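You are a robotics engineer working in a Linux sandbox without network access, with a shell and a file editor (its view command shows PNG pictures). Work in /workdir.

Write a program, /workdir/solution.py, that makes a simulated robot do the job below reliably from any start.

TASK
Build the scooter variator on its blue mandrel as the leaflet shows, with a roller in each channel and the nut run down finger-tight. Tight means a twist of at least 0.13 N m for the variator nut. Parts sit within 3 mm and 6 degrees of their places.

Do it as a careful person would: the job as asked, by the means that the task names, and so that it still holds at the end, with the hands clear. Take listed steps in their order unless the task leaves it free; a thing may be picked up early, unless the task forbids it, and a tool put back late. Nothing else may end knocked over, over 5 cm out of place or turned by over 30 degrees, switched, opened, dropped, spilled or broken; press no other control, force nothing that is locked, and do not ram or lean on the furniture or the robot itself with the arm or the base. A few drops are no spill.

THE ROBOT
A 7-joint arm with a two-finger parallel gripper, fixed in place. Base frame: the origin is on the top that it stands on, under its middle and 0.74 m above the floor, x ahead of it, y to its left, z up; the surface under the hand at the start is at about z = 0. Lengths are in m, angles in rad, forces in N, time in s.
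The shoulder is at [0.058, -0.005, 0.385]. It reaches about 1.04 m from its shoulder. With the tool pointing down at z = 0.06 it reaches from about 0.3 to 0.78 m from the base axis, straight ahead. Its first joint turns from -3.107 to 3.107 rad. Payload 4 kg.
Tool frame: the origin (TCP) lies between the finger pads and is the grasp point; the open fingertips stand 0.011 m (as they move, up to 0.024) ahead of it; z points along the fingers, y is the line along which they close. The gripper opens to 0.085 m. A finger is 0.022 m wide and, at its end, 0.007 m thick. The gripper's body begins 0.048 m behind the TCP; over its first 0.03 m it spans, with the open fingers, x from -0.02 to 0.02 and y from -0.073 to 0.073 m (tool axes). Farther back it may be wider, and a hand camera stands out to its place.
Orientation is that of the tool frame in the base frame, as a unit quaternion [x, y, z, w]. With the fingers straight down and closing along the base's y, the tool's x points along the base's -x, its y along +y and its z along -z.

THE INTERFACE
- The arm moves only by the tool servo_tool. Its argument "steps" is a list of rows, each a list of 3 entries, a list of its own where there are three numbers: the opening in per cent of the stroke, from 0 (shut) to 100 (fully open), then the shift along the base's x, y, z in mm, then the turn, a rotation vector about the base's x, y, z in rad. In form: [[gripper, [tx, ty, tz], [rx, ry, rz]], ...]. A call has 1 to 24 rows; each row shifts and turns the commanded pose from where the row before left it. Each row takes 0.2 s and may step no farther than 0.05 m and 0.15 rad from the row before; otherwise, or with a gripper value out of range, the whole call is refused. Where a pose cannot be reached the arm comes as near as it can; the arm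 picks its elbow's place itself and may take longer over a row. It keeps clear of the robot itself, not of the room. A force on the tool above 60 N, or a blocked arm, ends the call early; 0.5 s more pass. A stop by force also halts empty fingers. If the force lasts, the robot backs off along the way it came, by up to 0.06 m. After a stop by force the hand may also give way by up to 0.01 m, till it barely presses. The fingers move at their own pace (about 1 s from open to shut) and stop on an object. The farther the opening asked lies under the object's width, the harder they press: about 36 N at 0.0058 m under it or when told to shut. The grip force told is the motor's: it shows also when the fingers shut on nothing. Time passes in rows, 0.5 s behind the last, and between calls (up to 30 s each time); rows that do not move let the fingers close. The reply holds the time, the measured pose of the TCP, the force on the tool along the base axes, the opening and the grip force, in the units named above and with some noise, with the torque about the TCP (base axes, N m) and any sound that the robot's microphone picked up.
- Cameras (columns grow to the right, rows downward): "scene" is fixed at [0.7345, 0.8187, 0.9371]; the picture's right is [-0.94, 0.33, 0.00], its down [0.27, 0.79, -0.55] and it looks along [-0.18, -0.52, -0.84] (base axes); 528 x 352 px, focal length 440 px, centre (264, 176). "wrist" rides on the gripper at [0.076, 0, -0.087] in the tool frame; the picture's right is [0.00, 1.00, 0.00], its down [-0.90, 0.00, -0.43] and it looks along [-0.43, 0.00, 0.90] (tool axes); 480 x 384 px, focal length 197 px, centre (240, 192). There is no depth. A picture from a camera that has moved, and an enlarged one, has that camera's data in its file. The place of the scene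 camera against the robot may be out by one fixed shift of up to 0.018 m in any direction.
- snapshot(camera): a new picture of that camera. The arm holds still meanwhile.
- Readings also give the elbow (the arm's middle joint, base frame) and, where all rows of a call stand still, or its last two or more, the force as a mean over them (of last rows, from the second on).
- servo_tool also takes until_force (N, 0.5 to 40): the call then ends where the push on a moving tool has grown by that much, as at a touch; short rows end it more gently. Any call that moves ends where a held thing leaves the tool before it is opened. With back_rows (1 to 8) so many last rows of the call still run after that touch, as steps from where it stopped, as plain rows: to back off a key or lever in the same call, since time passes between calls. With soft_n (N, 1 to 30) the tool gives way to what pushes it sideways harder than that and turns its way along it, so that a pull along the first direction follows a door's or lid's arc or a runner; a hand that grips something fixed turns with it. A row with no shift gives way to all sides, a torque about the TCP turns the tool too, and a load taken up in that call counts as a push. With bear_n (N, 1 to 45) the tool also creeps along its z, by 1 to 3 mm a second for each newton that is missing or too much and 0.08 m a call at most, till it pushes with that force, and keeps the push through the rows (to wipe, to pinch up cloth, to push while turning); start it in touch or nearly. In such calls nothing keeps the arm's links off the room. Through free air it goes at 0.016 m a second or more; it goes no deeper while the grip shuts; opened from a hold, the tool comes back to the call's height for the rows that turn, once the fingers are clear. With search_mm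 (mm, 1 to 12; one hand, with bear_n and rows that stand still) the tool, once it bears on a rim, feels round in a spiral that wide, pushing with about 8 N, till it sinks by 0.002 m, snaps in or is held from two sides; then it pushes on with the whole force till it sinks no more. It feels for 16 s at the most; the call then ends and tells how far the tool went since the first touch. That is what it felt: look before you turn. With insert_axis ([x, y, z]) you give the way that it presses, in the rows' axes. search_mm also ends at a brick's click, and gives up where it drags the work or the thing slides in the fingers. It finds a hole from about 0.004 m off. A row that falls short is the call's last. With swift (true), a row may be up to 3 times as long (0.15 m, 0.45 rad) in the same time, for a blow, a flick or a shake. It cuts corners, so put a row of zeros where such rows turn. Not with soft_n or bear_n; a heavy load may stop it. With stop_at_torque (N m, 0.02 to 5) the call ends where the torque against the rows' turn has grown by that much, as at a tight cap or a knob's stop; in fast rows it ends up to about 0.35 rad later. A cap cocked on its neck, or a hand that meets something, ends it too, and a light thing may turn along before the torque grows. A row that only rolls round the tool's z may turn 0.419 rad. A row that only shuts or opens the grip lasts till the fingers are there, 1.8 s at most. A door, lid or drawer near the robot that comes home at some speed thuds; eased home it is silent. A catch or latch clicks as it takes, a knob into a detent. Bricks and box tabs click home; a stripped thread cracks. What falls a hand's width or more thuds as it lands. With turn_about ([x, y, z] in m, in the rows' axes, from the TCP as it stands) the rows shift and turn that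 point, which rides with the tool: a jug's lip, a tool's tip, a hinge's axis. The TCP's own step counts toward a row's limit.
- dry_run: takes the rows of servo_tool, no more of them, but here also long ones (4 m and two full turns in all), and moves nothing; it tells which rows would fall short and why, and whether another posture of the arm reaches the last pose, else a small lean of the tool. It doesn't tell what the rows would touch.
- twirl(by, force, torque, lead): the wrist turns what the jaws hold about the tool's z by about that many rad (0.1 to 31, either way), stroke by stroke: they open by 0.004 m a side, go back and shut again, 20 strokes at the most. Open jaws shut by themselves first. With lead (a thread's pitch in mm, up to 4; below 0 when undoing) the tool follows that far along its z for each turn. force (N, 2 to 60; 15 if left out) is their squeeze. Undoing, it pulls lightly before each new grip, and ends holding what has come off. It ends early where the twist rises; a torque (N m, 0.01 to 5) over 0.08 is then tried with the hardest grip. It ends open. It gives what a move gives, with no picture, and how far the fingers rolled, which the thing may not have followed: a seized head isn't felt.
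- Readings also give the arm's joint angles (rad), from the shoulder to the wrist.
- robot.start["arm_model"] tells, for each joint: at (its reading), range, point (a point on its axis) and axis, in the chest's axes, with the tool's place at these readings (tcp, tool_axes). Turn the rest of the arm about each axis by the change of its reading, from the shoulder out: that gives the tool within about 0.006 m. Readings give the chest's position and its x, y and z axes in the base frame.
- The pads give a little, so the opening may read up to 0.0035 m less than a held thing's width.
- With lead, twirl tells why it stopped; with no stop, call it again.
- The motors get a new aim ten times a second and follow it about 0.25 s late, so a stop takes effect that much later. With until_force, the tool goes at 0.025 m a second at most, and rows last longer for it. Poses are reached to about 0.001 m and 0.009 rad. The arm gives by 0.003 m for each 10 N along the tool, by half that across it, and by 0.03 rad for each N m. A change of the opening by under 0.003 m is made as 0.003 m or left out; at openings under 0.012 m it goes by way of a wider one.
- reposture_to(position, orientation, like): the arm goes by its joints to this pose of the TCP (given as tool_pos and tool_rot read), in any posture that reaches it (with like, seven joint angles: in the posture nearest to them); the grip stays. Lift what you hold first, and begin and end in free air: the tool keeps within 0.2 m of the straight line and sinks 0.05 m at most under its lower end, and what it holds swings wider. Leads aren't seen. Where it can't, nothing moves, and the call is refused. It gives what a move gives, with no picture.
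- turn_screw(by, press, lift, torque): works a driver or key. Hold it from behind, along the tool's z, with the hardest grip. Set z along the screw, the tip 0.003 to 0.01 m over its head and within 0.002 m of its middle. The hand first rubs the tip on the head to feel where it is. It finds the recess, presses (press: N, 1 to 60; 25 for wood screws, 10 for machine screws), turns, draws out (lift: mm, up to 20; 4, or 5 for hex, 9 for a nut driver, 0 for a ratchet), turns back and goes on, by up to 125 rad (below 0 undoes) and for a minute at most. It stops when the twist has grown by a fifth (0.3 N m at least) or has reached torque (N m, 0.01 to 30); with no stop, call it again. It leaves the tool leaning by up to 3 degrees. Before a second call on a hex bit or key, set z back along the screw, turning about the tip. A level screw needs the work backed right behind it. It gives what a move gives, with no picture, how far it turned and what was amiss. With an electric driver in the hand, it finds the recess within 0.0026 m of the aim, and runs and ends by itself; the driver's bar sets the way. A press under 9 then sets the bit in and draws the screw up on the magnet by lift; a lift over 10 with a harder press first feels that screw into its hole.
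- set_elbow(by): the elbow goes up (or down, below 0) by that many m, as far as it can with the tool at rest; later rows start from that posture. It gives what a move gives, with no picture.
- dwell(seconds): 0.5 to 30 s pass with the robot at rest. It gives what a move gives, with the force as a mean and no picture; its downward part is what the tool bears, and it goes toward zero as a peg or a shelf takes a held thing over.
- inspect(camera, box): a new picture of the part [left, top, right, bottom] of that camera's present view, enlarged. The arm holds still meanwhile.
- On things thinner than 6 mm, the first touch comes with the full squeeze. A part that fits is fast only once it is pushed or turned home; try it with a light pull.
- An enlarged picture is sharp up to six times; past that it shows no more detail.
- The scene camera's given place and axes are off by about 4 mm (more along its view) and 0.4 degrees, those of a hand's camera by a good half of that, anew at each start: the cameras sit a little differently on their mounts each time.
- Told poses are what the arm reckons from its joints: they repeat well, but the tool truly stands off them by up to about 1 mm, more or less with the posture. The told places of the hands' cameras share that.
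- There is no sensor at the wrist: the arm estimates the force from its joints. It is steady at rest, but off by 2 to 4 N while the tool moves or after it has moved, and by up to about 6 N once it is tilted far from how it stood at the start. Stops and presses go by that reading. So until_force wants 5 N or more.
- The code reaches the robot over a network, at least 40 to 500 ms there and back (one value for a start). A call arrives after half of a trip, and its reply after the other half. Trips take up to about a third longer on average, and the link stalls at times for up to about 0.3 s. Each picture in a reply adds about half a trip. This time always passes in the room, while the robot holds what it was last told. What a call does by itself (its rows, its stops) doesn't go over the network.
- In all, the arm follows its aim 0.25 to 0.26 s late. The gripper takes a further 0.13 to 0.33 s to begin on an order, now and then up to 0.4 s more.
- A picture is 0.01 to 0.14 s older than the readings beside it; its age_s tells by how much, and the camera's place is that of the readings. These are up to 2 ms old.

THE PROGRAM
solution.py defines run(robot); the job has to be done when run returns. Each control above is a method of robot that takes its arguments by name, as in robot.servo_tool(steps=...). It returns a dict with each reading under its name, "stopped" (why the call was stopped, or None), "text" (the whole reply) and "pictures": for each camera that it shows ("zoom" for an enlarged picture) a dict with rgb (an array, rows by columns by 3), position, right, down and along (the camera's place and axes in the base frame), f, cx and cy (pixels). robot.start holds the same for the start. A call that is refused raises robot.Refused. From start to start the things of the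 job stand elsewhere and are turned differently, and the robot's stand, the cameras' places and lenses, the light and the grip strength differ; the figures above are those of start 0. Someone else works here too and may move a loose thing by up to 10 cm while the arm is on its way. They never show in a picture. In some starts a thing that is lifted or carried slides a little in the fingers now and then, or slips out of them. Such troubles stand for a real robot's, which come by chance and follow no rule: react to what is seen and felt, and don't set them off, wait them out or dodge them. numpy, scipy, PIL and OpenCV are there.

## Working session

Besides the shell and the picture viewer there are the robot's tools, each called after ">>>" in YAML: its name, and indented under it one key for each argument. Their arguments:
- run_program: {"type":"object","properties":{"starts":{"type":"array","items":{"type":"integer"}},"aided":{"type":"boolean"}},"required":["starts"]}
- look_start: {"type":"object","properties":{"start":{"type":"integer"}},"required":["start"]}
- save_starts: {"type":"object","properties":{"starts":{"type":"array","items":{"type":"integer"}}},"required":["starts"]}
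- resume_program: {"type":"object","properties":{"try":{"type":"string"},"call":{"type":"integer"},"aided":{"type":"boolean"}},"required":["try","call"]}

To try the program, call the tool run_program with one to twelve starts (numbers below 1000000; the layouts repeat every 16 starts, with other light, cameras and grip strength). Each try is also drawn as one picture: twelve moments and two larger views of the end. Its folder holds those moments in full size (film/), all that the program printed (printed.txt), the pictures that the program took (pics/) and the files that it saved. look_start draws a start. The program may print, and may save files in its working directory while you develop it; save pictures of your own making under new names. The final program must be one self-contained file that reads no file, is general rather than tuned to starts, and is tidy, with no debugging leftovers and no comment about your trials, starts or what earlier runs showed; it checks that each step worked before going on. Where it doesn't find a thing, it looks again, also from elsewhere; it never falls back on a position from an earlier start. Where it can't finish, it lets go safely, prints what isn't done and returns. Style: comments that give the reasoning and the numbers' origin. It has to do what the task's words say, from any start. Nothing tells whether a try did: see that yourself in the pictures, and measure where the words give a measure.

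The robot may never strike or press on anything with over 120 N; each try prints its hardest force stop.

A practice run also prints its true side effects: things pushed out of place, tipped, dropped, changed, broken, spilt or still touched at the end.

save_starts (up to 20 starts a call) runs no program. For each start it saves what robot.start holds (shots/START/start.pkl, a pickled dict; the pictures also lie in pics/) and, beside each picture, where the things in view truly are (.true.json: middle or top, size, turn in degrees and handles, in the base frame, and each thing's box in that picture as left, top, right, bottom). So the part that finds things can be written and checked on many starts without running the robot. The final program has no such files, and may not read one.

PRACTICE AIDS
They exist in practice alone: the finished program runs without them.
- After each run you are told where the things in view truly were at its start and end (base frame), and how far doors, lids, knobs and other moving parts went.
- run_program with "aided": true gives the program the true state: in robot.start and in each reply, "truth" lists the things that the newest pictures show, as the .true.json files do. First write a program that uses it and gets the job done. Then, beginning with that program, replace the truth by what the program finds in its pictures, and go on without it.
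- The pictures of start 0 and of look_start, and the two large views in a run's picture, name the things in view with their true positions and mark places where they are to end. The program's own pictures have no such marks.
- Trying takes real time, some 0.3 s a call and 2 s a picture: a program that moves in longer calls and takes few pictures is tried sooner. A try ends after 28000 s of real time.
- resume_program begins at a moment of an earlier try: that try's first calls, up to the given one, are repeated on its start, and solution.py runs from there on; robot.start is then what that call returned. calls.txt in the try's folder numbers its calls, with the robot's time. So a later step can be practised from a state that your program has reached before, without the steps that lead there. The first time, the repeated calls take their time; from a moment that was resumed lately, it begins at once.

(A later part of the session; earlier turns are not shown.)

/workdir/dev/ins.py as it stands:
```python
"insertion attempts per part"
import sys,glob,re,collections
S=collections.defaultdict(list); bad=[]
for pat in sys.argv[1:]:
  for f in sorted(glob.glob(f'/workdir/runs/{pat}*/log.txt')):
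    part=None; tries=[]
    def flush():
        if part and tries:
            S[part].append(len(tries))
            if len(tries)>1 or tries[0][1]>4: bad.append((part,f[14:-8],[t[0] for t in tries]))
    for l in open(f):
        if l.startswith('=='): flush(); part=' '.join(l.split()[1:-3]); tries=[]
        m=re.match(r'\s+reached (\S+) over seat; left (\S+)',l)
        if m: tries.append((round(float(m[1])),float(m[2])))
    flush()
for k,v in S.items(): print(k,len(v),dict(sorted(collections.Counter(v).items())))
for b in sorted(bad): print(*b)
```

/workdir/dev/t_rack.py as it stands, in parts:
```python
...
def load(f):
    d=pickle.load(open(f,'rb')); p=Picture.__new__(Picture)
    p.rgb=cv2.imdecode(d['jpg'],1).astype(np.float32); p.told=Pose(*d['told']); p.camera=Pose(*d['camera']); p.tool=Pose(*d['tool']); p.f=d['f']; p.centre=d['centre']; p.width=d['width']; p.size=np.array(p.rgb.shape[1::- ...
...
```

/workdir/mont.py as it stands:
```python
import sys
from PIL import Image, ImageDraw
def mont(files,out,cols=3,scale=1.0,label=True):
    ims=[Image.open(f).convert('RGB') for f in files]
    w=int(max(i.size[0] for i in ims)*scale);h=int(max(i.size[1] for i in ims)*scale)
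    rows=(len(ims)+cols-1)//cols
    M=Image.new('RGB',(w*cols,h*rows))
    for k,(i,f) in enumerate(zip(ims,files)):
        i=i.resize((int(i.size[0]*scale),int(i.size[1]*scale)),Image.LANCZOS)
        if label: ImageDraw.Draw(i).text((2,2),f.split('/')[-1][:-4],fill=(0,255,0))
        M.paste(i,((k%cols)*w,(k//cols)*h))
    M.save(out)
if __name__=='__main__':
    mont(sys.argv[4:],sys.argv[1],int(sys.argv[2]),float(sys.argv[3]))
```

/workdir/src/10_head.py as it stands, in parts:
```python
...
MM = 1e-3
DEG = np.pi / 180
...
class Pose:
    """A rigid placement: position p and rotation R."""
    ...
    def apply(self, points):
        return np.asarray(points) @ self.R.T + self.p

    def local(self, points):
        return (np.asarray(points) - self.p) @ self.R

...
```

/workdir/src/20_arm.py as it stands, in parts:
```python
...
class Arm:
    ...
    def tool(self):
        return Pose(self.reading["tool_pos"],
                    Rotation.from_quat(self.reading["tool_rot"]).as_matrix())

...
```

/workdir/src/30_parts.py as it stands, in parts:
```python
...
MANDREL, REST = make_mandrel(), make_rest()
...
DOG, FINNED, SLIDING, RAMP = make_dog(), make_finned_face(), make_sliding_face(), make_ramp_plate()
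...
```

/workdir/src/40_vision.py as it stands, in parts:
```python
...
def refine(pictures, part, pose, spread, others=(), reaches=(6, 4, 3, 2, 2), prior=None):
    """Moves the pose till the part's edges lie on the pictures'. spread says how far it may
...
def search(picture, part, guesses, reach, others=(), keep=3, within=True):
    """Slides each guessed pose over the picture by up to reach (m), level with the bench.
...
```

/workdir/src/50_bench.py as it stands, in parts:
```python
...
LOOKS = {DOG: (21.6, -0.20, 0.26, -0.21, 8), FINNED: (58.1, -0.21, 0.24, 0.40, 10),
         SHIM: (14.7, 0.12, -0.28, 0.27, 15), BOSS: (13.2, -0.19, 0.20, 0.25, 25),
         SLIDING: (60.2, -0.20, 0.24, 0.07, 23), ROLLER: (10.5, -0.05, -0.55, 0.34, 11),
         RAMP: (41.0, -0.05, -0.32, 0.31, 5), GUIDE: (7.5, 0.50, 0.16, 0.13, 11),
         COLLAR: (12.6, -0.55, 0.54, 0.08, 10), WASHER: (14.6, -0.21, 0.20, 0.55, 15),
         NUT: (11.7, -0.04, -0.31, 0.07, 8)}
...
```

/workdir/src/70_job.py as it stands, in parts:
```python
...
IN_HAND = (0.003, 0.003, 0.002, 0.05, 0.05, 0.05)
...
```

View /tmp/m.png

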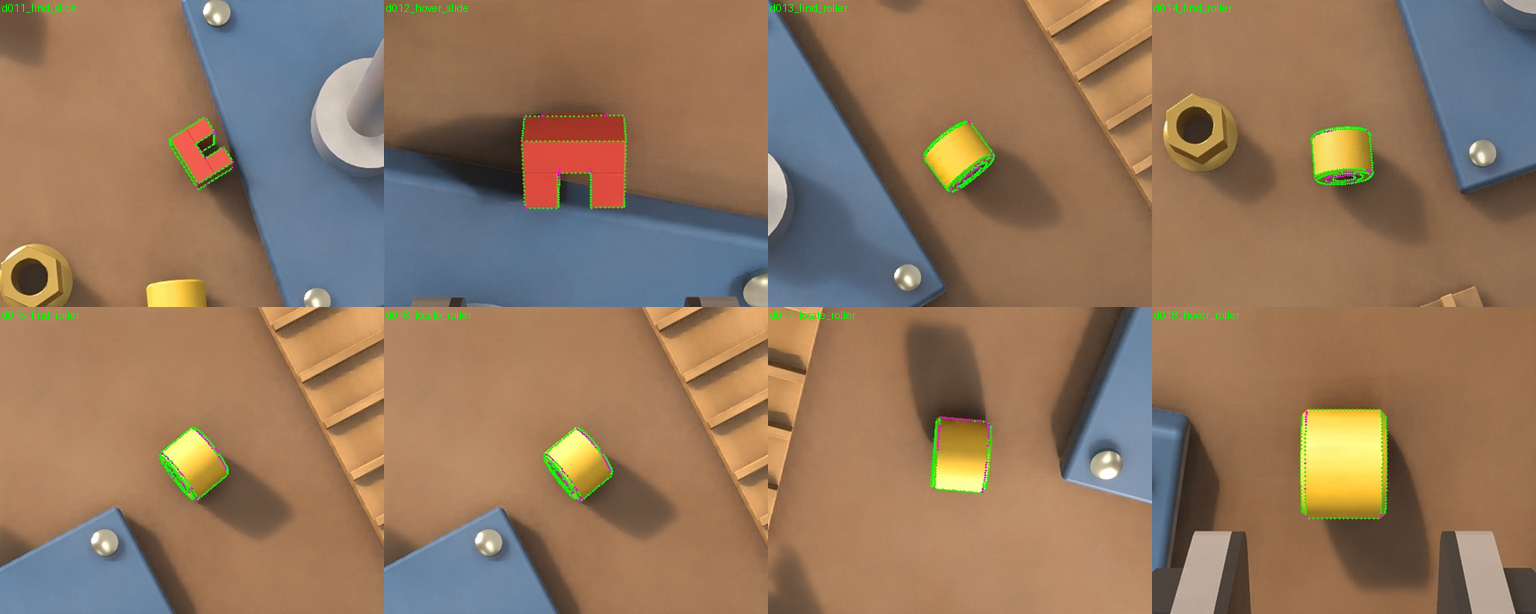

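```bash
cd /workdir && grep -n 'aside' runs/041_start163/log.txt | head -3; L=$(grep -n 'aside' runs/041_start163/log.txt | head -1 | cut -d: -f1); sed -n "$L,$((L+8))p" runs/041_start163/log.txt | cut -c1-220; grep -v '  go t' runs/041_start163/log.txt | awk '/STATE 14/{f=1} f' | head -40 | cut -c1-200
```

```text
59:  aside [0.46 0.31 0.03] -10
97:  aside [0.46 0.31 0.03] 0
811:  aside [0.45 0.30 0.03] 5
  aside [0.46 0.31 0.03] -10
  go t 120 miss [0.48 -0.13 1.0] 0.122 j [0.53 0.97 0.01 1.4 0.22 0.73 1.9] z 0.0969 
  go t 123 miss [0.12 0.25 0.12] 0.148 j [0.81 0.84 0.07 1.7 0.22 0.55 1.6] z 0.0969 
  go t 128 miss [1.4 -2.0 -1.8] 17.8 j [0.70 0.94 0.02 1.5 0.04 0.90 0.26] z 0.0969 the held thing left the tool; the commanded pose is now the measured one
  go t 131 miss [0.20 0.30 0.80] 0 j [0.69 0.78 0.01 1.4 0.05 1.1 0.26] z 0.192 
  go t 134 miss [0.30 0.20 -0.10] 0 j [0.69 0.73 0.01 1.4 0.05 1.2 0.27] z 0.23 
  go t 137 miss [0.37 0.05 0.60] 0.132 j [0.24 0.47 0.00 2.0 -0.01 0.23 0.01] z 0.23 
  go t 138 miss [0.07 0.45 0.64] 0.132 j [0.24 0.49 0.00 2.0 -0.01 0.20 0.01] z 0.221 
  d013_find_roller 0.844 at [666.1 147.4 10.1] 0.444 []
STATE 14 call 717 told 75.75 -0.06 -86.86
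== slide guide 0 t 1235
  d111_find_slide 0.591 at [490.5 372.8 7.0] 0.157 []
  grip cost 4.64 yaw/tilt 14.8 0 open 0.0327 turn 0 r 0.57
  d112_hover_slide 0.309 at [489.9 376.5 7.1] [-0.62 3.7 0.11]
SETBACK it isn't where it was at [490.7 372.9 70.5]
== slide guide 1 t 1290
  d113_find_slide 0.604 at [490.4 372.8 7.0] 0.169 []
  grip cost 4.77 yaw/tilt 29.9 10 open 0.0318 turn 0 r 0.566
  d114_hover_slide 0.55 at [489.9 373.1 6.9] [-0.41 0.34 -0.10]
SETBACK it isn't where it was at [489.2 368.7 71.2]
== slide guide 2 t 1337
  d115_find_slide 0.639 at [490.4 372.7 7.0] 0.193 []
  grip cost 4.85 yaw/tilt -150 0 open 0.0318 turn 0 r 0.569
  d116_hover_slide 0.397 at [490.0 372.6 7.0] [-0.44 -0.16 0.00]
SETBACK it isn't where it was at [491.3 372.8 70.8]
== slide guide 3 t 1390
  d117_find_slide 0.613 at [490.2 373.0 6.9] 0.174 []
  grip cost 4.99 yaw/tilt -165 -10 open 0.0327 turn 0 r 0.566
  d118_hover_slide 0.343 at [490.4 374.0 6.7] [0.19 1.0 -0.17]
SETBACK it isn't where it was at [488.2 369.8 71.6]
== slide guide 4 t 1448
  d119_find_slide 0.598 at [490.1 372.9 7.0] 0.159 []
  grip cost 5.07 yaw/tilt 14.3 20 open 0.0327 turn 0 r 0.562
  d120_hover_slide 0.53 at [490.4 375.1 13.6] [0.28 2.2 6.6]
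SETBACK it isn't where it was at [486.2 366.5 73.3]
== slide guide 5 t 1500
  d121_find_slide 0.62 at [490.2 373.1 7.0] 0.177 []
  grip cost 5.15 yaw/tilt -166 10 open 0.0327 turn 0 r 0.573
  d122_hover_slide 0.384 at [490.1 372.3 6.8] [-0.02 -0.80 -0.19]
SETBACK it isn't where it was at [492.8 376.3 71.2]
== slide guide 6 t 1552
  d123_find_slide 0.591 at [490.4 373.0 7.0] 0.161 []
  grip cost 5.23 yaw/tilt 29.6 -10 open 0.0318 turn 0 r 0.573
  d124_hover_slide 0.364 at [490.0 373.8 12.8] [-0.39 0.78 5.8]
SETBACK it isn't where it was at [492.3 377.3 72.2]
== slide guide 7 t 1606
  d125_find_slide 0.635 at [490.2 373.0 7.0] 0.186 []
  grip cost 5.29 yaw/tilt -150 -20 open 0.0318 turn 0 r 0.563
  d126_hover_slide 0.396 at [490.2 373.8 6.9] [-0.06 0.73 -0.11]
```

```bash
cd /workdir && cat dev/t_rack.py | head -30
```

```text
import pickle, zlib, numpy as np, sys, glob, cv2
sys.path.insert(0,'/workdir')
import solution as S
from solution import *
H={0:(.735,.12,-135),1:(.735,.12,-135),2:(.435,.555,-90),3:(.735,.12,-135),4:(.435,.605,-90),5:(.735,.12,-135),6:(.594,.049,-135),7:(.385,.505,-90),12:(.435,.555,-90),13:(.435,.606,-90),14:(.435,.555,-90),15:(.603,.079,-138)}
def load(f):
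    d=pickle.load(open(f,'rb')); p=Picture.__new__(Picture)
    p.rgb=cv2.imdecode(d['jpg'],1).astype(np.float32); p.told=Pose(*d['told']); p.camera=Pose(*d['camera']); p.tool=Pose(*d['tool']); p.f=d['f']; p.centre=d['centre']; p.width=d['width']; p.size=np.array(p.rgb.shape[1::-1]); return p
if __name__=='__main__':
  tiles=[]
  for d in sorted(glob.glob('runs/%s_start*'%sys.argv[1])):
    k=int(d.split('start')[1])%16
    st=pickle.loads(zlib.decompress(open(d+'/state_00.bin','rb').read()))
    x,y,a=H[k]; a=np.radians(a); u=np.array([np.cos(a),np.sin(a),0]); v=np.array([-u[1],u[0],0])
    pic=load(sorted(glob.glob(d+'/d*_mandrel_mandrel.pkl'))[-1])
    def samp(ts):
        P=np.array([[x,y,.006]+u*s+v*t for s in np.arange(-.07,.071,.004) for t in ts]); px=np.round(pic.project(P)).astype(int)
        ok=pic.shows(P); px=px[ok]
        return np.c_[pic.chroma[px[:,1],px[:,0]]-st['chroma'],np.log(pic.smooth.mean(2)+4)[px[:,1],px[:,0]]]
    a,b=samp((-.008,0,.008)),samp((-.03,-.025,.025,.03))
    print(d[5:],k,len(a),'rack',np.median(a,0).round(2),a.std(0).round(2),'bench',np.median(b,0).round(2),'diff',(np.median(a,0)-np.median(b,0)).round(2))
    tiles.append(pic.rgb.astype(np.uint8)[...,::-1])
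  cv2.imwrite('/tmp/m.png',np.vstack([np.hstack(tiles[i:i+4]) for i in (0,4,8)]))

Run 037 (dev build, starts 140-151, after Eye.told median fix + tidy): 12/12 built, no side effects. Next: look at setbacks, final build, final tally.
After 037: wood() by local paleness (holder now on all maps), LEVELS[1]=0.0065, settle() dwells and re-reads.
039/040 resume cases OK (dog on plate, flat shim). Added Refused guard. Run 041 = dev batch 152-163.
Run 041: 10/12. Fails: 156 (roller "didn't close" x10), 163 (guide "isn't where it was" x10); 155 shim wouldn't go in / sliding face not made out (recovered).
```

```bash
cd /workdir && grep -v '  go t' runs/041_start156/log.txt | awk '/STATE 10/{f=1} f' | grep -E 'grip|closed|find|lower' | head -44 | cut -c1-130
```

```text
  d066_find_roller 0.721 at [246.9 223.4 10.2] 0.317 [('nut', 0.41)]
  grip cost 7.49 yaw/tilt 36.5 -15 open 0.0356 turn 0 r 0.296
  lower  miss [0.16 0.06 -0.47] [-0.4, -2.5, 2.3]
  closed 0 for 23.6 21.4
  d068_find_roller 0.696 at [245.4 220.1 10.2] 0.298 [('nut', 0.45)]
  grip cost 8.82 yaw/tilt -73.5 25 open 0.036 turn 0 r 0.285
  lower  miss [0.46 0.33 -0.33] [-1.6, -2.2, 0.4]
  closed 0 for 24 22
  d070_find_roller 0.708 at [245.4 218.5 10.2] 0.31 [('nut', 0.43)]
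  grip cost 8.98 yaw/tilt 46.3 -30 open 0.036 turn 0 r 0.297
  lower  miss [0.31 0.38 -0.50] [-2.2, -1.7, 0.8]
  closed 0 for 24 24.8
  d072_find_roller 0.723 at [245.5 218.5 10.2] 0.324 [('nut', 0.44)]
  grip cost 8.47 yaw/tilt -115 -5 open 0.0348 turn 0 r 0.284
  lower  miss [-0.12 0.34 -0.12] [-0.4, 0.9, 0.2]
  closed 0 for 22.8 22.5
  d074_find_roller 0.653 at [247.6 219.7 10.2] 0.252 [('nut', 0.39)]
  grip cost 7.71 yaw/tilt 71.4 10 open 0.032 turn 0 r 0.288
  lower  miss [0.03 0.33 0.07] [0.1, -0.3, -1.2]
  closed 0 for 20 21.9
  d076_find_roller 0.759 at [248.4 220.9 10.2] 0.358 [('nut', 0.41)]
  grip cost 8.27 yaw/tilt -33.7 -20 open 0.0313 turn 0 r 0.297
  lower  miss [-0.25 -0.31 0.18] [-0.4, -1.1, 0.4]
  closed 0 for 19.3 23.5
  d078_find_roller 0.731 at [246.0 225.2 10.2] 0.335 [('nut', 0.41)]
  grip cost 7.45 yaw/tilt 54.5 -10 open 0.0348 turn 0 r 0.294
  lower  miss [-0.62 0.16 0.10] [-0.4, -2.3, 0.0]
  closed 0 for 22.8 21.9
  d080_find_roller 0.762 at [244.3 223.4 10.2] 0.369 [('nut', 0.4)]
  grip cost 7.92 yaw/tilt 98.4 -15 open 0.036 turn 0 r 0.289
  lower  miss [0.32 0.06 -0.22] [0.8, -1.1, -0.6]
  closed 0 for 24 22.4
  d082_find_roller 0.647 at [250.3 225.6 10.1] 0.247 [('nut', 0.4)]
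  grip cost 8.32 yaw/tilt 11.2 -15 open 0.0342 turn 0 r 0.301
  lower  miss [-0.08 0.28 -0.68] [0.1, -0.9, 0.9]
  closed 0 for 22.2 21.7
  d084_find_roller 0.732 at [255.4 222.8 10.2] 0.336 [('nut', 0.41)]
  grip cost 8.21 yaw/tilt -49.9 -10 open 0.0342 turn 0 r 0.299
  lower  miss [0.40 -0.14 -0.44] [1.1, -0.9, -0.3]
  closed 0 for 22.2 22.3
```

```bash
cd /workdir && grep -v '  go t' runs/041_start155/log.txt | awk '/STATE 2 /{f=1} /STATE 5 /{f=0} f' | cut -c1-170
```

```text
STATE 2 call 188 told 75.38 -0.26 -86.82
== copper shim 0 t 327
  d024_find_copper 0.995 at [470.9 189.1 14.9] 0.796 [('nut', 0.41)]
  d025_rest_rest 0.795 at [468.4 188.1 7.0] 21.8
  grip cost 0.814 yaw/tilt -4.15 0 open 0.0422 turn None r 0.452
  d026_hover_copper 0.912 at [470.6 189.1 15.0] [-0.33 -0.04 0.17]
  lower  miss [0.12 -0.38 -0.63] [-0.2, 0.8, 1.2]
  closed 30 for 30.2 26.5
  d027_hand_copper 0.856 at [632.8 217.1 160.1] [0.06 -0.28 0.16] [-0.06 0.07 0.87] 
  lower stopped in row 9: the force on the tool changed by as much a miss [0.20 0.09 38.1] [-0.2, 0.7, 2.2]
  reached 56.1 over seat; left 38.1
  d028_hand_copper 0.926 at [632.6 216.7 159.9] [-0.37 -0.02 -0.14] [-0.64 -26.2 1.2] 
  lower  miss [0.77 0.11 4.7] [-1.0, -0.6, 6.9]
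  reached 2.76 over seat; left 2.74
  d029_hand_copper 0.924 at [632.7 217.1 161.1] [0.47 -0.03 0.31] [0.05 -4.8 -1.4] 
  lower  miss [0.91 0.16 4.7] [1.6, 0.1, 4.7]
  reached 2.67 over seat; left 2.67
  d030_hand_copper 0.975 at [632.6 216.6 162.0] [1.4 -0.00 0.39] [0.73 -11.7 -0.46] 
  lower  miss [1.7 0.37 5.5] [2.5, 0.1, 4.2]
  reached 3.58 over seat; left 3.48
  d031_hand_copper 0.96 at [633.7 217.2 162.1] [2.8 0.17 1.4] [-1.4 -9.4 -2.2] SLID
  lower  miss [2.2 -0.03 7.3] [1.7, -0.8, 6.3]
  reached 5.46 over seat; left 5.3
SETBACK it won't go into its place at [612.3 206.6 172.6]
  aside [0.52 0.41 0.03] 0
  lower stopped in row 10: the force on the tool changed by as much  miss [0.27 0.06 5.8] [0.9, 0.1, 0.5]
== copper shim 1 t 437
  d032_find_copper 0.987 at [519.2 402.4 0.81] 0.691 [('nut', 0.51)]
  grip cost 6 yaw/tilt 4.92 30 open 0.0422 turn 0 r 0.608
  d033_hover_copper 0.954 at [519.2 402.0 1.2] [-0.01 -0.44 0.39]
  lower  miss [0.37 0.30 0.58] [2.6, 1.2, 2.0]
  closed 28.9 for 30.2 26.5
  aside [0.47 0.19 0.04] 30.3
  lower stopped in row 10: the force on the tool changed by as much  miss [0.10 -0.17 2.3] [1.0, 0.6, 0.1]
  d034_find_copper 0.995 at [470.5 189.6 14.8] 0.797 [('nut', 0.42)]
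  d035_rest_rest 0.819 at [468.0 188.4 7.1] 21.8
  grip cost 0.832 yaw/tilt 8 0 open 0.0422 turn None r 0.452
  d036_hover_copper 0.914 at [470.7 189.3 14.8] [0.21 -0.29 -0.06]
  lower  miss [0.01 -0.18 -0.19] [-0.6, 1.1, 0.6]
  closed 29.6 for 30.2 27.3
  d037_hand_copper 0.896 at [632.4 217.1 160.2] [-0.39 -0.29 -0.08] [-0.15 -0.07 -1.8] 
  lower stopped in row 9: the force on the tool changed by as much a miss [0.42 0.10 37.8] [-0.6, 1.0, 1.9]
  reached 55.8 over seat; left 37.8
  d038_hand_copper 0.795 at [631.9 216.7 160.8] [-1.0 -0.01 -0.04] [-3.0 -18.6 0.32] 
  lower  miss [0.23 0.55 0.15] [-0.2, 1.2, 0.9]
  reached 24.1 over seat; left 0.147
  bias [-0.47 0.31 0.0]
  d039_check_copper 0.977 at [632.8 216.8 65.9] [0.49 0.49 0.50]
  off [0.31 0.14 -0.13] -0.208
STATE 3 call 296 told 75.47 -0.22 -86.80
== drive boss 0 t 541
  d040_find_drive 0.815 at [610.5 390.8 17.5] 0.455 [('washer', 0.41)]
  grip cost 0.00102 yaw/tilt 9.01 0 open 0.036 turn None r 0.675
  d041_hover_drive 0.905 at [610.5 391.0 17.8] [0.04 0.23 0.33]
  lower  miss [-0.49 -0.08 0.17] [0.1, 0.0, 0.8]
  closed 23.9 for 24 27.1
  d042_hand_drive 0.863 at [632.8 217.0 176.1] [-0.26 -0.27 -0.00] [-0.03 0.00 -0.21] 
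  lower  miss [0.42 0.04 2.0] [0.3, 0.9, 3.4]
  reached 0.0215 over seat; left 0.0222
  bias [-0.18 0.34 0.0]
  d043_check_drive 0.86 at [632.3 216.7 85.3] [0.97 0.97 0.97]
  off [-0.11 0.01 0.80] 2.11
STATE 4 call 327 told 75.46 -0.21 -86.85
== sliding face 0 t 599
  d044_find_sliding 0.961 at [882.3 277.3 21.0] 0.888 [('finned drive face', 0.82)]
  grip cost 1.01 yaw/tilt -21.2 30 open 0.0482 turn None r 0.864
  d045_hover_sliding 0.941 at [882.3 276.7 21.2] [0.03 -0.54 0.20]
  lower  miss [-0.23 -0.11 0.56] [0.9, 1.5, 0.7]
  closed 35.9 for 36.2 27
  d046_hand_sliding 0 at [632.9 215.8 179.9] FAILED
SETBACK it can't be made out in the fingers at [629.0 213.5 207.0]
  aside [0.54 0.43 0.05] 30
  lower  miss [0.90 0.64 2.0] [1.7, 0.5, -1.5]
== sliding face 1 t 684
  d047_find_sliding 0.965 at [547.8 430.5 20.8] 0.897 [('finned drive face', 0.82)]
  grip cost 0.000823 yaw/tilt 0.152 0 open 0.0482 turn None r 0.651
  d048_hover_sliding 0.95 at [547.7 430.5 21.2] [-0.02 0.02 0.40]
  lower  miss [-0.04 0.08 -0.55] [-1.0, 1.2, 0.8]
  closed 35.9 for 36.2 27
  d049_hand_sliding 0.878 at [632.5 216.8 179.6] [0.08 -0.23 -0.12] [-0.01 0.22 -0.39] 
  lower  miss [0.36 -0.25 2.0] [-1.1, 0.0, 1.0]
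  reached 0.0354 over seat; left 0.0368
  bias [0.07 0.17 0.0]
  d050_check_sliding 0.95 at [633.3 216.6 88.3] [0.96 0.96 0.95]
  off [0.84 -0.14 0.35] 75.2
```

```bash
cd /workdir && grep -v '  go t' runs/037_start150/log.txt | awk '/STATE 15 /{f=1} /STATE 16 /{f=0} f' | cut -c1-170; python dev/ins.py 037 2>&1 | tail -14; python dev/ins.py 041 2>&1 | tail -14
```

```text
STATE 15 call 650 told 75.66 -0.23 -86.87
== spacer collar 0 t 1225
  d107_find_spacer 0.78 at [176.8 52.9 5.6] 0.403 []
  grip cost 1 yaw/tilt 6.99 -30 open 0.038 turn None r 0.133
  d108_hover_spacer 0.938 at [175.9 52.4 4.0] [-0.96 -0.49 -1.5]
  lower  miss [-0.37 -0.04 -0.42] [-0.7, -1.6, -1.2]
  closed 26.1 for 26 22.5
  d109_hand_spacer 0.913 at [492.1 146.8 163.1] [-0.60 -0.35 0.08] [-0.31 0.22 -0.89] 
  d110_turn_ramp 0.679 at [492.4 147.1 104.8] -0.611 [-0.55 -0.25 98.0]
  d111_turn_sliding 0.831 at [491.3 146.8 85.9] -0.0166 [-1.6 -0.47 66.7]
  lower stopped in row 8: the force on the tool changed by as much a miss [-0.87 0.25 5.2] [-1.1, -1.8, -1.8]
  reached 3.18 over seat; left 3.16
  d112_hand_spacer 0.916 at [491.8 146.1 163.9] [-1.1 -0.01 0.02] [-1.1 -0.54 -0.30] 
  d113_turn_ramp 0.674 at [492.3 147.1 104.8] -0.0167 [-0.70 -0.23 98.0]
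  d114_turn_sliding 0.847 at [491.2 146.9 86.0] -0.0411 [-1.7 -0.33 66.7]
  lower stopped in row 8: the force on the tool changed by as much a miss [-0.69 -0.04 5.0] [-3.6, -3.1, 0.2]
  reached 2.99 over seat; left 2.97
  d115_hand_spacer 0.904 at [493.0 145.9 163.8] [-0.90 -0.00 0.15] [-1.1 -5.8 -3.3] 
  d116_turn_ramp 0.678 at [492.3 146.9 104.9] -0.0439 [-0.70 -0.43 98.1]
  d117_turn_sliding 0.818 at [491.2 146.7 86.1] -0.0158 [-1.7 -0.53 66.9]
  lower  miss [0.04 0.99 4.4] [-5.0, -0.7, 10.7]
  reached 2.39 over seat; left 2.4
  d118_hand_spacer 0.913 at [493.1 146.0 164.5] [-1.0 0.01 -1.6] [-0.43 -7.4 -2.2] SLID
  d119_turn_ramp 0.74 at [492.5 147.2 104.6] -0.0168 [-0.51 -0.14 97.8]
  d120_turn_sliding 0.784 at [491.5 147.1 85.8] 0.0372 [-1.3 -0.18 66.6]
  lower  miss [0.30 0.64 3.0] [-3.8, -1.1, 5.7]
  reached 0.992 over seat; left 1.01
  bias [-1.3 -0.67 0.0]
  d121_check_spacer 0.979 at [492.7 147.9 119.8] [0.46 0.46 0.46]
  off [0.29 0.72 0.59] 1.48
finned drive face 12 {1: 11, 2: 1}
copper shim 12 {1: 11, 2: 1}
drive boss 12 {1: 12}
sliding face 12 {1: 12}
roller 72 {1: 71, 2: 1}
ramp plate 12 {1: 12}
slide guide 36 {1: 36}
spacer collar 12 {1: 11, 4: 1}
washer 12 {1: 12}
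nut 12 {1: 12}
copper shim 037_start150 [55, 20]
finned drive face 037_start141 [68, 18]
roller 037_start140 [14, 8]
spacer collar 037_start150 [3, 3, 2, 1]
sliding face 12 {1: 11, 2: 1}
roller 71 {1: 69, 2: 1, 5: 1}
ramp plate 11 {1: 11}
slide guide 33 {1: 33}
spacer collar 10 {1: 10}
washer 10 {1: 10}
nut 10 {1: 9, 2: 1}
copper shim 041_start155 [56, 3, 3, 4, 5]
copper shim 041_start155 [56, 24]
copper shim 041_start163 [57, 18]
nut 041_start159 [10, 0]
roller 041_start153 [12, 11, 11, 11, 6]
roller 041_start163 [11, 6]
sliding face 041_start152 [4, 0]
```

View /workdir/runs/041_start155/d046_hand_sliding.jpg

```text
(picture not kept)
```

```bash
cd /workdir && cat > /tmp/t1.py <<'E'
import sys,pickle; sys.path.insert(0,'/workdir/dev'); sys.path.insert(0,'/workdir')
from t_rack import *
f='runs/041_start155/d046_hand_sliding.pkl'
pic=load(f); d=pickle.load(open(f,'rb')); pose=Pose(*d['fit'][1:])
P={p.name:p for p in [*LOOKS,MANDREL]}; others=[(P[n],Pose(p,R)) for n,p,R in d['others']]
for g in [pose,*search(pic,SLIDING,[pose],0.006,others,keep=2)]:
    fit=refine([pic],SLIDING,g,IN_HAND,others)
    print(round(fit.share,2), (pic.tool.local(fit.middle)/MM).round(2), (pic.tool.local(pose.apply(SLIDING.middle))/MM).round(2), (Rotation.from_matrix(pic.tool.R.T@fit.pose.R@pose.R.T@pic.tool.R).as_rotvec()/DEG).round(1))
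E
python /tmp/t1.py; grep -h 'hand_sliding\|hand_finned\|hand_ramp' runs/04[1]_*/log.txt runs/037_*/log.txt | grep -v FAILED | sed 's/.*\] \[\(.*\)\] \[.*/\1/' | awk '{y=$2<0?-$2:$2; if(y>0.6)print}' | head -20; grep -v '  go t' runs/041_start153/log.txt | grep -B3 -A14 'reached 1[12]' | cut -c1-150 | head -50
```

```text
0.97 [-9.65 -0.21 25.7 ] [-9.78  1.31 25.56] [ 0.  -0.2 -0.1]
0.97 [-9.65 -0.21 25.7 ] [-9.78  1.31 25.56] [ 0.  -0.2 -0.1]
0.97 [-9.65 -0.21 25.7 ] [-9.78  1.31 25.56] [ 0.  -0.2 -0.1]
  d053_hand_roller 0.999 at [627.0 243.8 114.5] [-0.11 0.31 -0.23] [-0.27 0.05 -0.33] 
  d054_turn_sliding 0.927 at [633.6 215.2 87.7] -0.0943 [-0.05 0.05 67.2]
  lower  miss [2.0 0.32 4.4] [-1.4, -1.4, 7.5]
  reached 11.6 over seat; left 4.39
  d055_hand_roller 0.999 at [626.6 243.9 114.0] [-0.08 -0.03 0.10] [0.08 0.00 0.12] 
  d056_turn_sliding 0.929 at [633.8 214.8 87.9] -1.24 [0.08 -0.29 67.4]
  lower  miss [1.9 -0.02 4.2] [-1.3, -3.2, 6.2]
  reached 11.3 over seat; left 4.2
  d057_hand_roller 1 at [627.3 243.6 113.5] [-0.13 -0.06 0.16] [-0.20 0.03 -0.12] 
  d058_turn_sliding 0.93 at [633.8 214.8 87.7] -1.27 [0.12 -0.32 67.2]
  lower  miss [1.6 0.49 4.4] [-1.0, -1.6, 6.0]
  reached 11.3 over seat; left 4.38
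  d059_hand_roller 1 at [628.5 242.5 114.2] [-0.35 -0.00 0.45] [-0.08 0.13 -0.02] 
  d060_turn_sliding 0.932 at [633.9 214.8 87.7] -0.0894 [0.25 -0.33 67.2]
  lower  miss [1.7 0.28 4.3] [-1.2, -1.6, 7.4]
  reached 10.8 over seat; left 4.29
  d061_hand_roller 0.987 at [629.2 243.9 113.9] [0.15 0.04 -0.23] [-0.14 -2.3 0.09] 
  d062_turn_sliding 0.916 at [633.7 214.3 87.8] -1.72 [0.02 -0.79 67.3]
  lower  miss [1.1 0.14 -0.34] [1.2, -1.9, 0.0]
  reached 6.37 over seat; left -0.337
  d063_turn_sliding 0.934 at [633.9 214.4 87.5] -0.428 [0.26 -0.73 66.9]
  d064_check_roller 0.875 at [628.7 242.0 89.5] [0.99 0.94 0.0]
  off [-0.20 0.37 2.0] 101
STATE 9 call 407 told 75.79 0.25 -86.79
== roller 0 t 814
  d065_find_roller 0.795 at [393.7 42.1 10.3] 0.388 []
```

```bash
cd /workdir && grep -B6 -A22 'd053_hand_roller' runs/041_start153/log.txt | cut -c1-150 | grep -v turn_; python mont.py /tmp/m.png 3 1 runs/041_start153/d053_hand_roller.jpg runs/041_start153/d054_turn_sliding.jpg runs/041_start153/d064_check_roller.jpg
```

```text
  go t 751 miss [0.13 0.42 -0.18] 0.0776 j [0.64 0.98 0.05 1.5 0.16 0.60 -0.97] z 0.075 
  go t 752 miss [0.73 -0.18 0.38] 0.0776 j [0.64 0.95 0.04 1.5 0.16 0.63 -0.97] z 0.0919 
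  go t 760 miss [0.63 -0.18 -0.12] 0.277 j [0.53 1.0 -0.03 1.3 0.03 0.85 1.3] z 0.0919 
  go t 762 miss [0.23 0.12 0.07] 0.277 j [0.54 0.92 -0.01 1.3 0.00 0.96 1.3] z 0.15 
  go t 764 miss [0.19 0.13 -0.13] 0.156 j [0.40 0.97 -0.02 1.1 0.02 1.0 1.4] z 0.15 
  go t 765 miss [0.69 0.23 0.57] 0.277 j [0.40 0.99 -0.02 1.2 0.02 0.99 1.4] z 0.134 
  d053_hand_roller 0.999 at [627.0 243.8 114.5] [-0.11 0.31 -0.23] [-0.27 0.05 -0.33] 
  go t 770 miss [1.1 0.22 -0.07] 0.256 j [0.40 1.0 -0.02 1.2 0.02 0.98 1.4] z 0.127 
  lower  miss [2.0 0.32 4.4] [-1.4, -1.4, 7.5]
  go t 771 miss [2.0 0.32 4.4] 0.413 j [0.40 1.0 -0.02 1.2 0.02 0.96 1.4] z 0.115 
  reached 11.6 over seat; left 4.39
  go t 773 miss [0.29 0.32 0.03] 0.115 j [0.40 0.99 -0.02 1.2 0.02 0.99 1.4] z 0.134 
  d055_hand_roller 0.999 at [626.6 243.9 114.0] [-0.08 -0.03 0.10] [0.08 0.00 0.12] 
  go t 778 miss [0.90 0.18 -0.58] 0.307 j [0.40 1.0 -0.02 1.2 0.02 0.98 1.4] z 0.127 
  lower  miss [1.9 -0.02 4.2] [-1.3, -3.2, 6.2]
  go t 779 miss [1.9 -0.02 4.2] 0.366 j [0.40 1.0 -0.02 1.2 0.02 0.96 1.4] z 0.115 
  reached 11.3 over seat; left 4.2
  go t 781 miss [0.20 -0.02 -0.58] 0.351 j [0.39 0.99 -0.02 1.2 0.02 0.99 1.4] z 0.134 
  d057_hand_roller 1 at [627.3 243.6 113.5] [-0.13 -0.06 0.16] [-0.20 0.03 -0.12] 
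  go t 785 miss [1.3 -0.61 -0.61] 0.391 j [0.39 1.0 -0.02 1.1 0.02 0.99 1.4] z 0.127 
  lower  miss [1.6 0.49 4.4] [-1.0, -1.6, 6.0]
  go t 787 miss [1.6 0.49 4.4] 0.369 j [0.39 1.0 -0.02 1.2 0.02 0.97 1.4] z 0.115 
  reached 11.3 over seat; left 4.38
  go t 788 miss [0.26 -0.41 -0.31] 0.21 j [0.39 1.00 -0.02 1.1 0.02 1.00 1.4] z 0.134 
  d059_hand_roller 1 at [628.5 242.5 114.2] [-0.35 -0.00 0.45] [-0.08 0.13 -0.02] 
```

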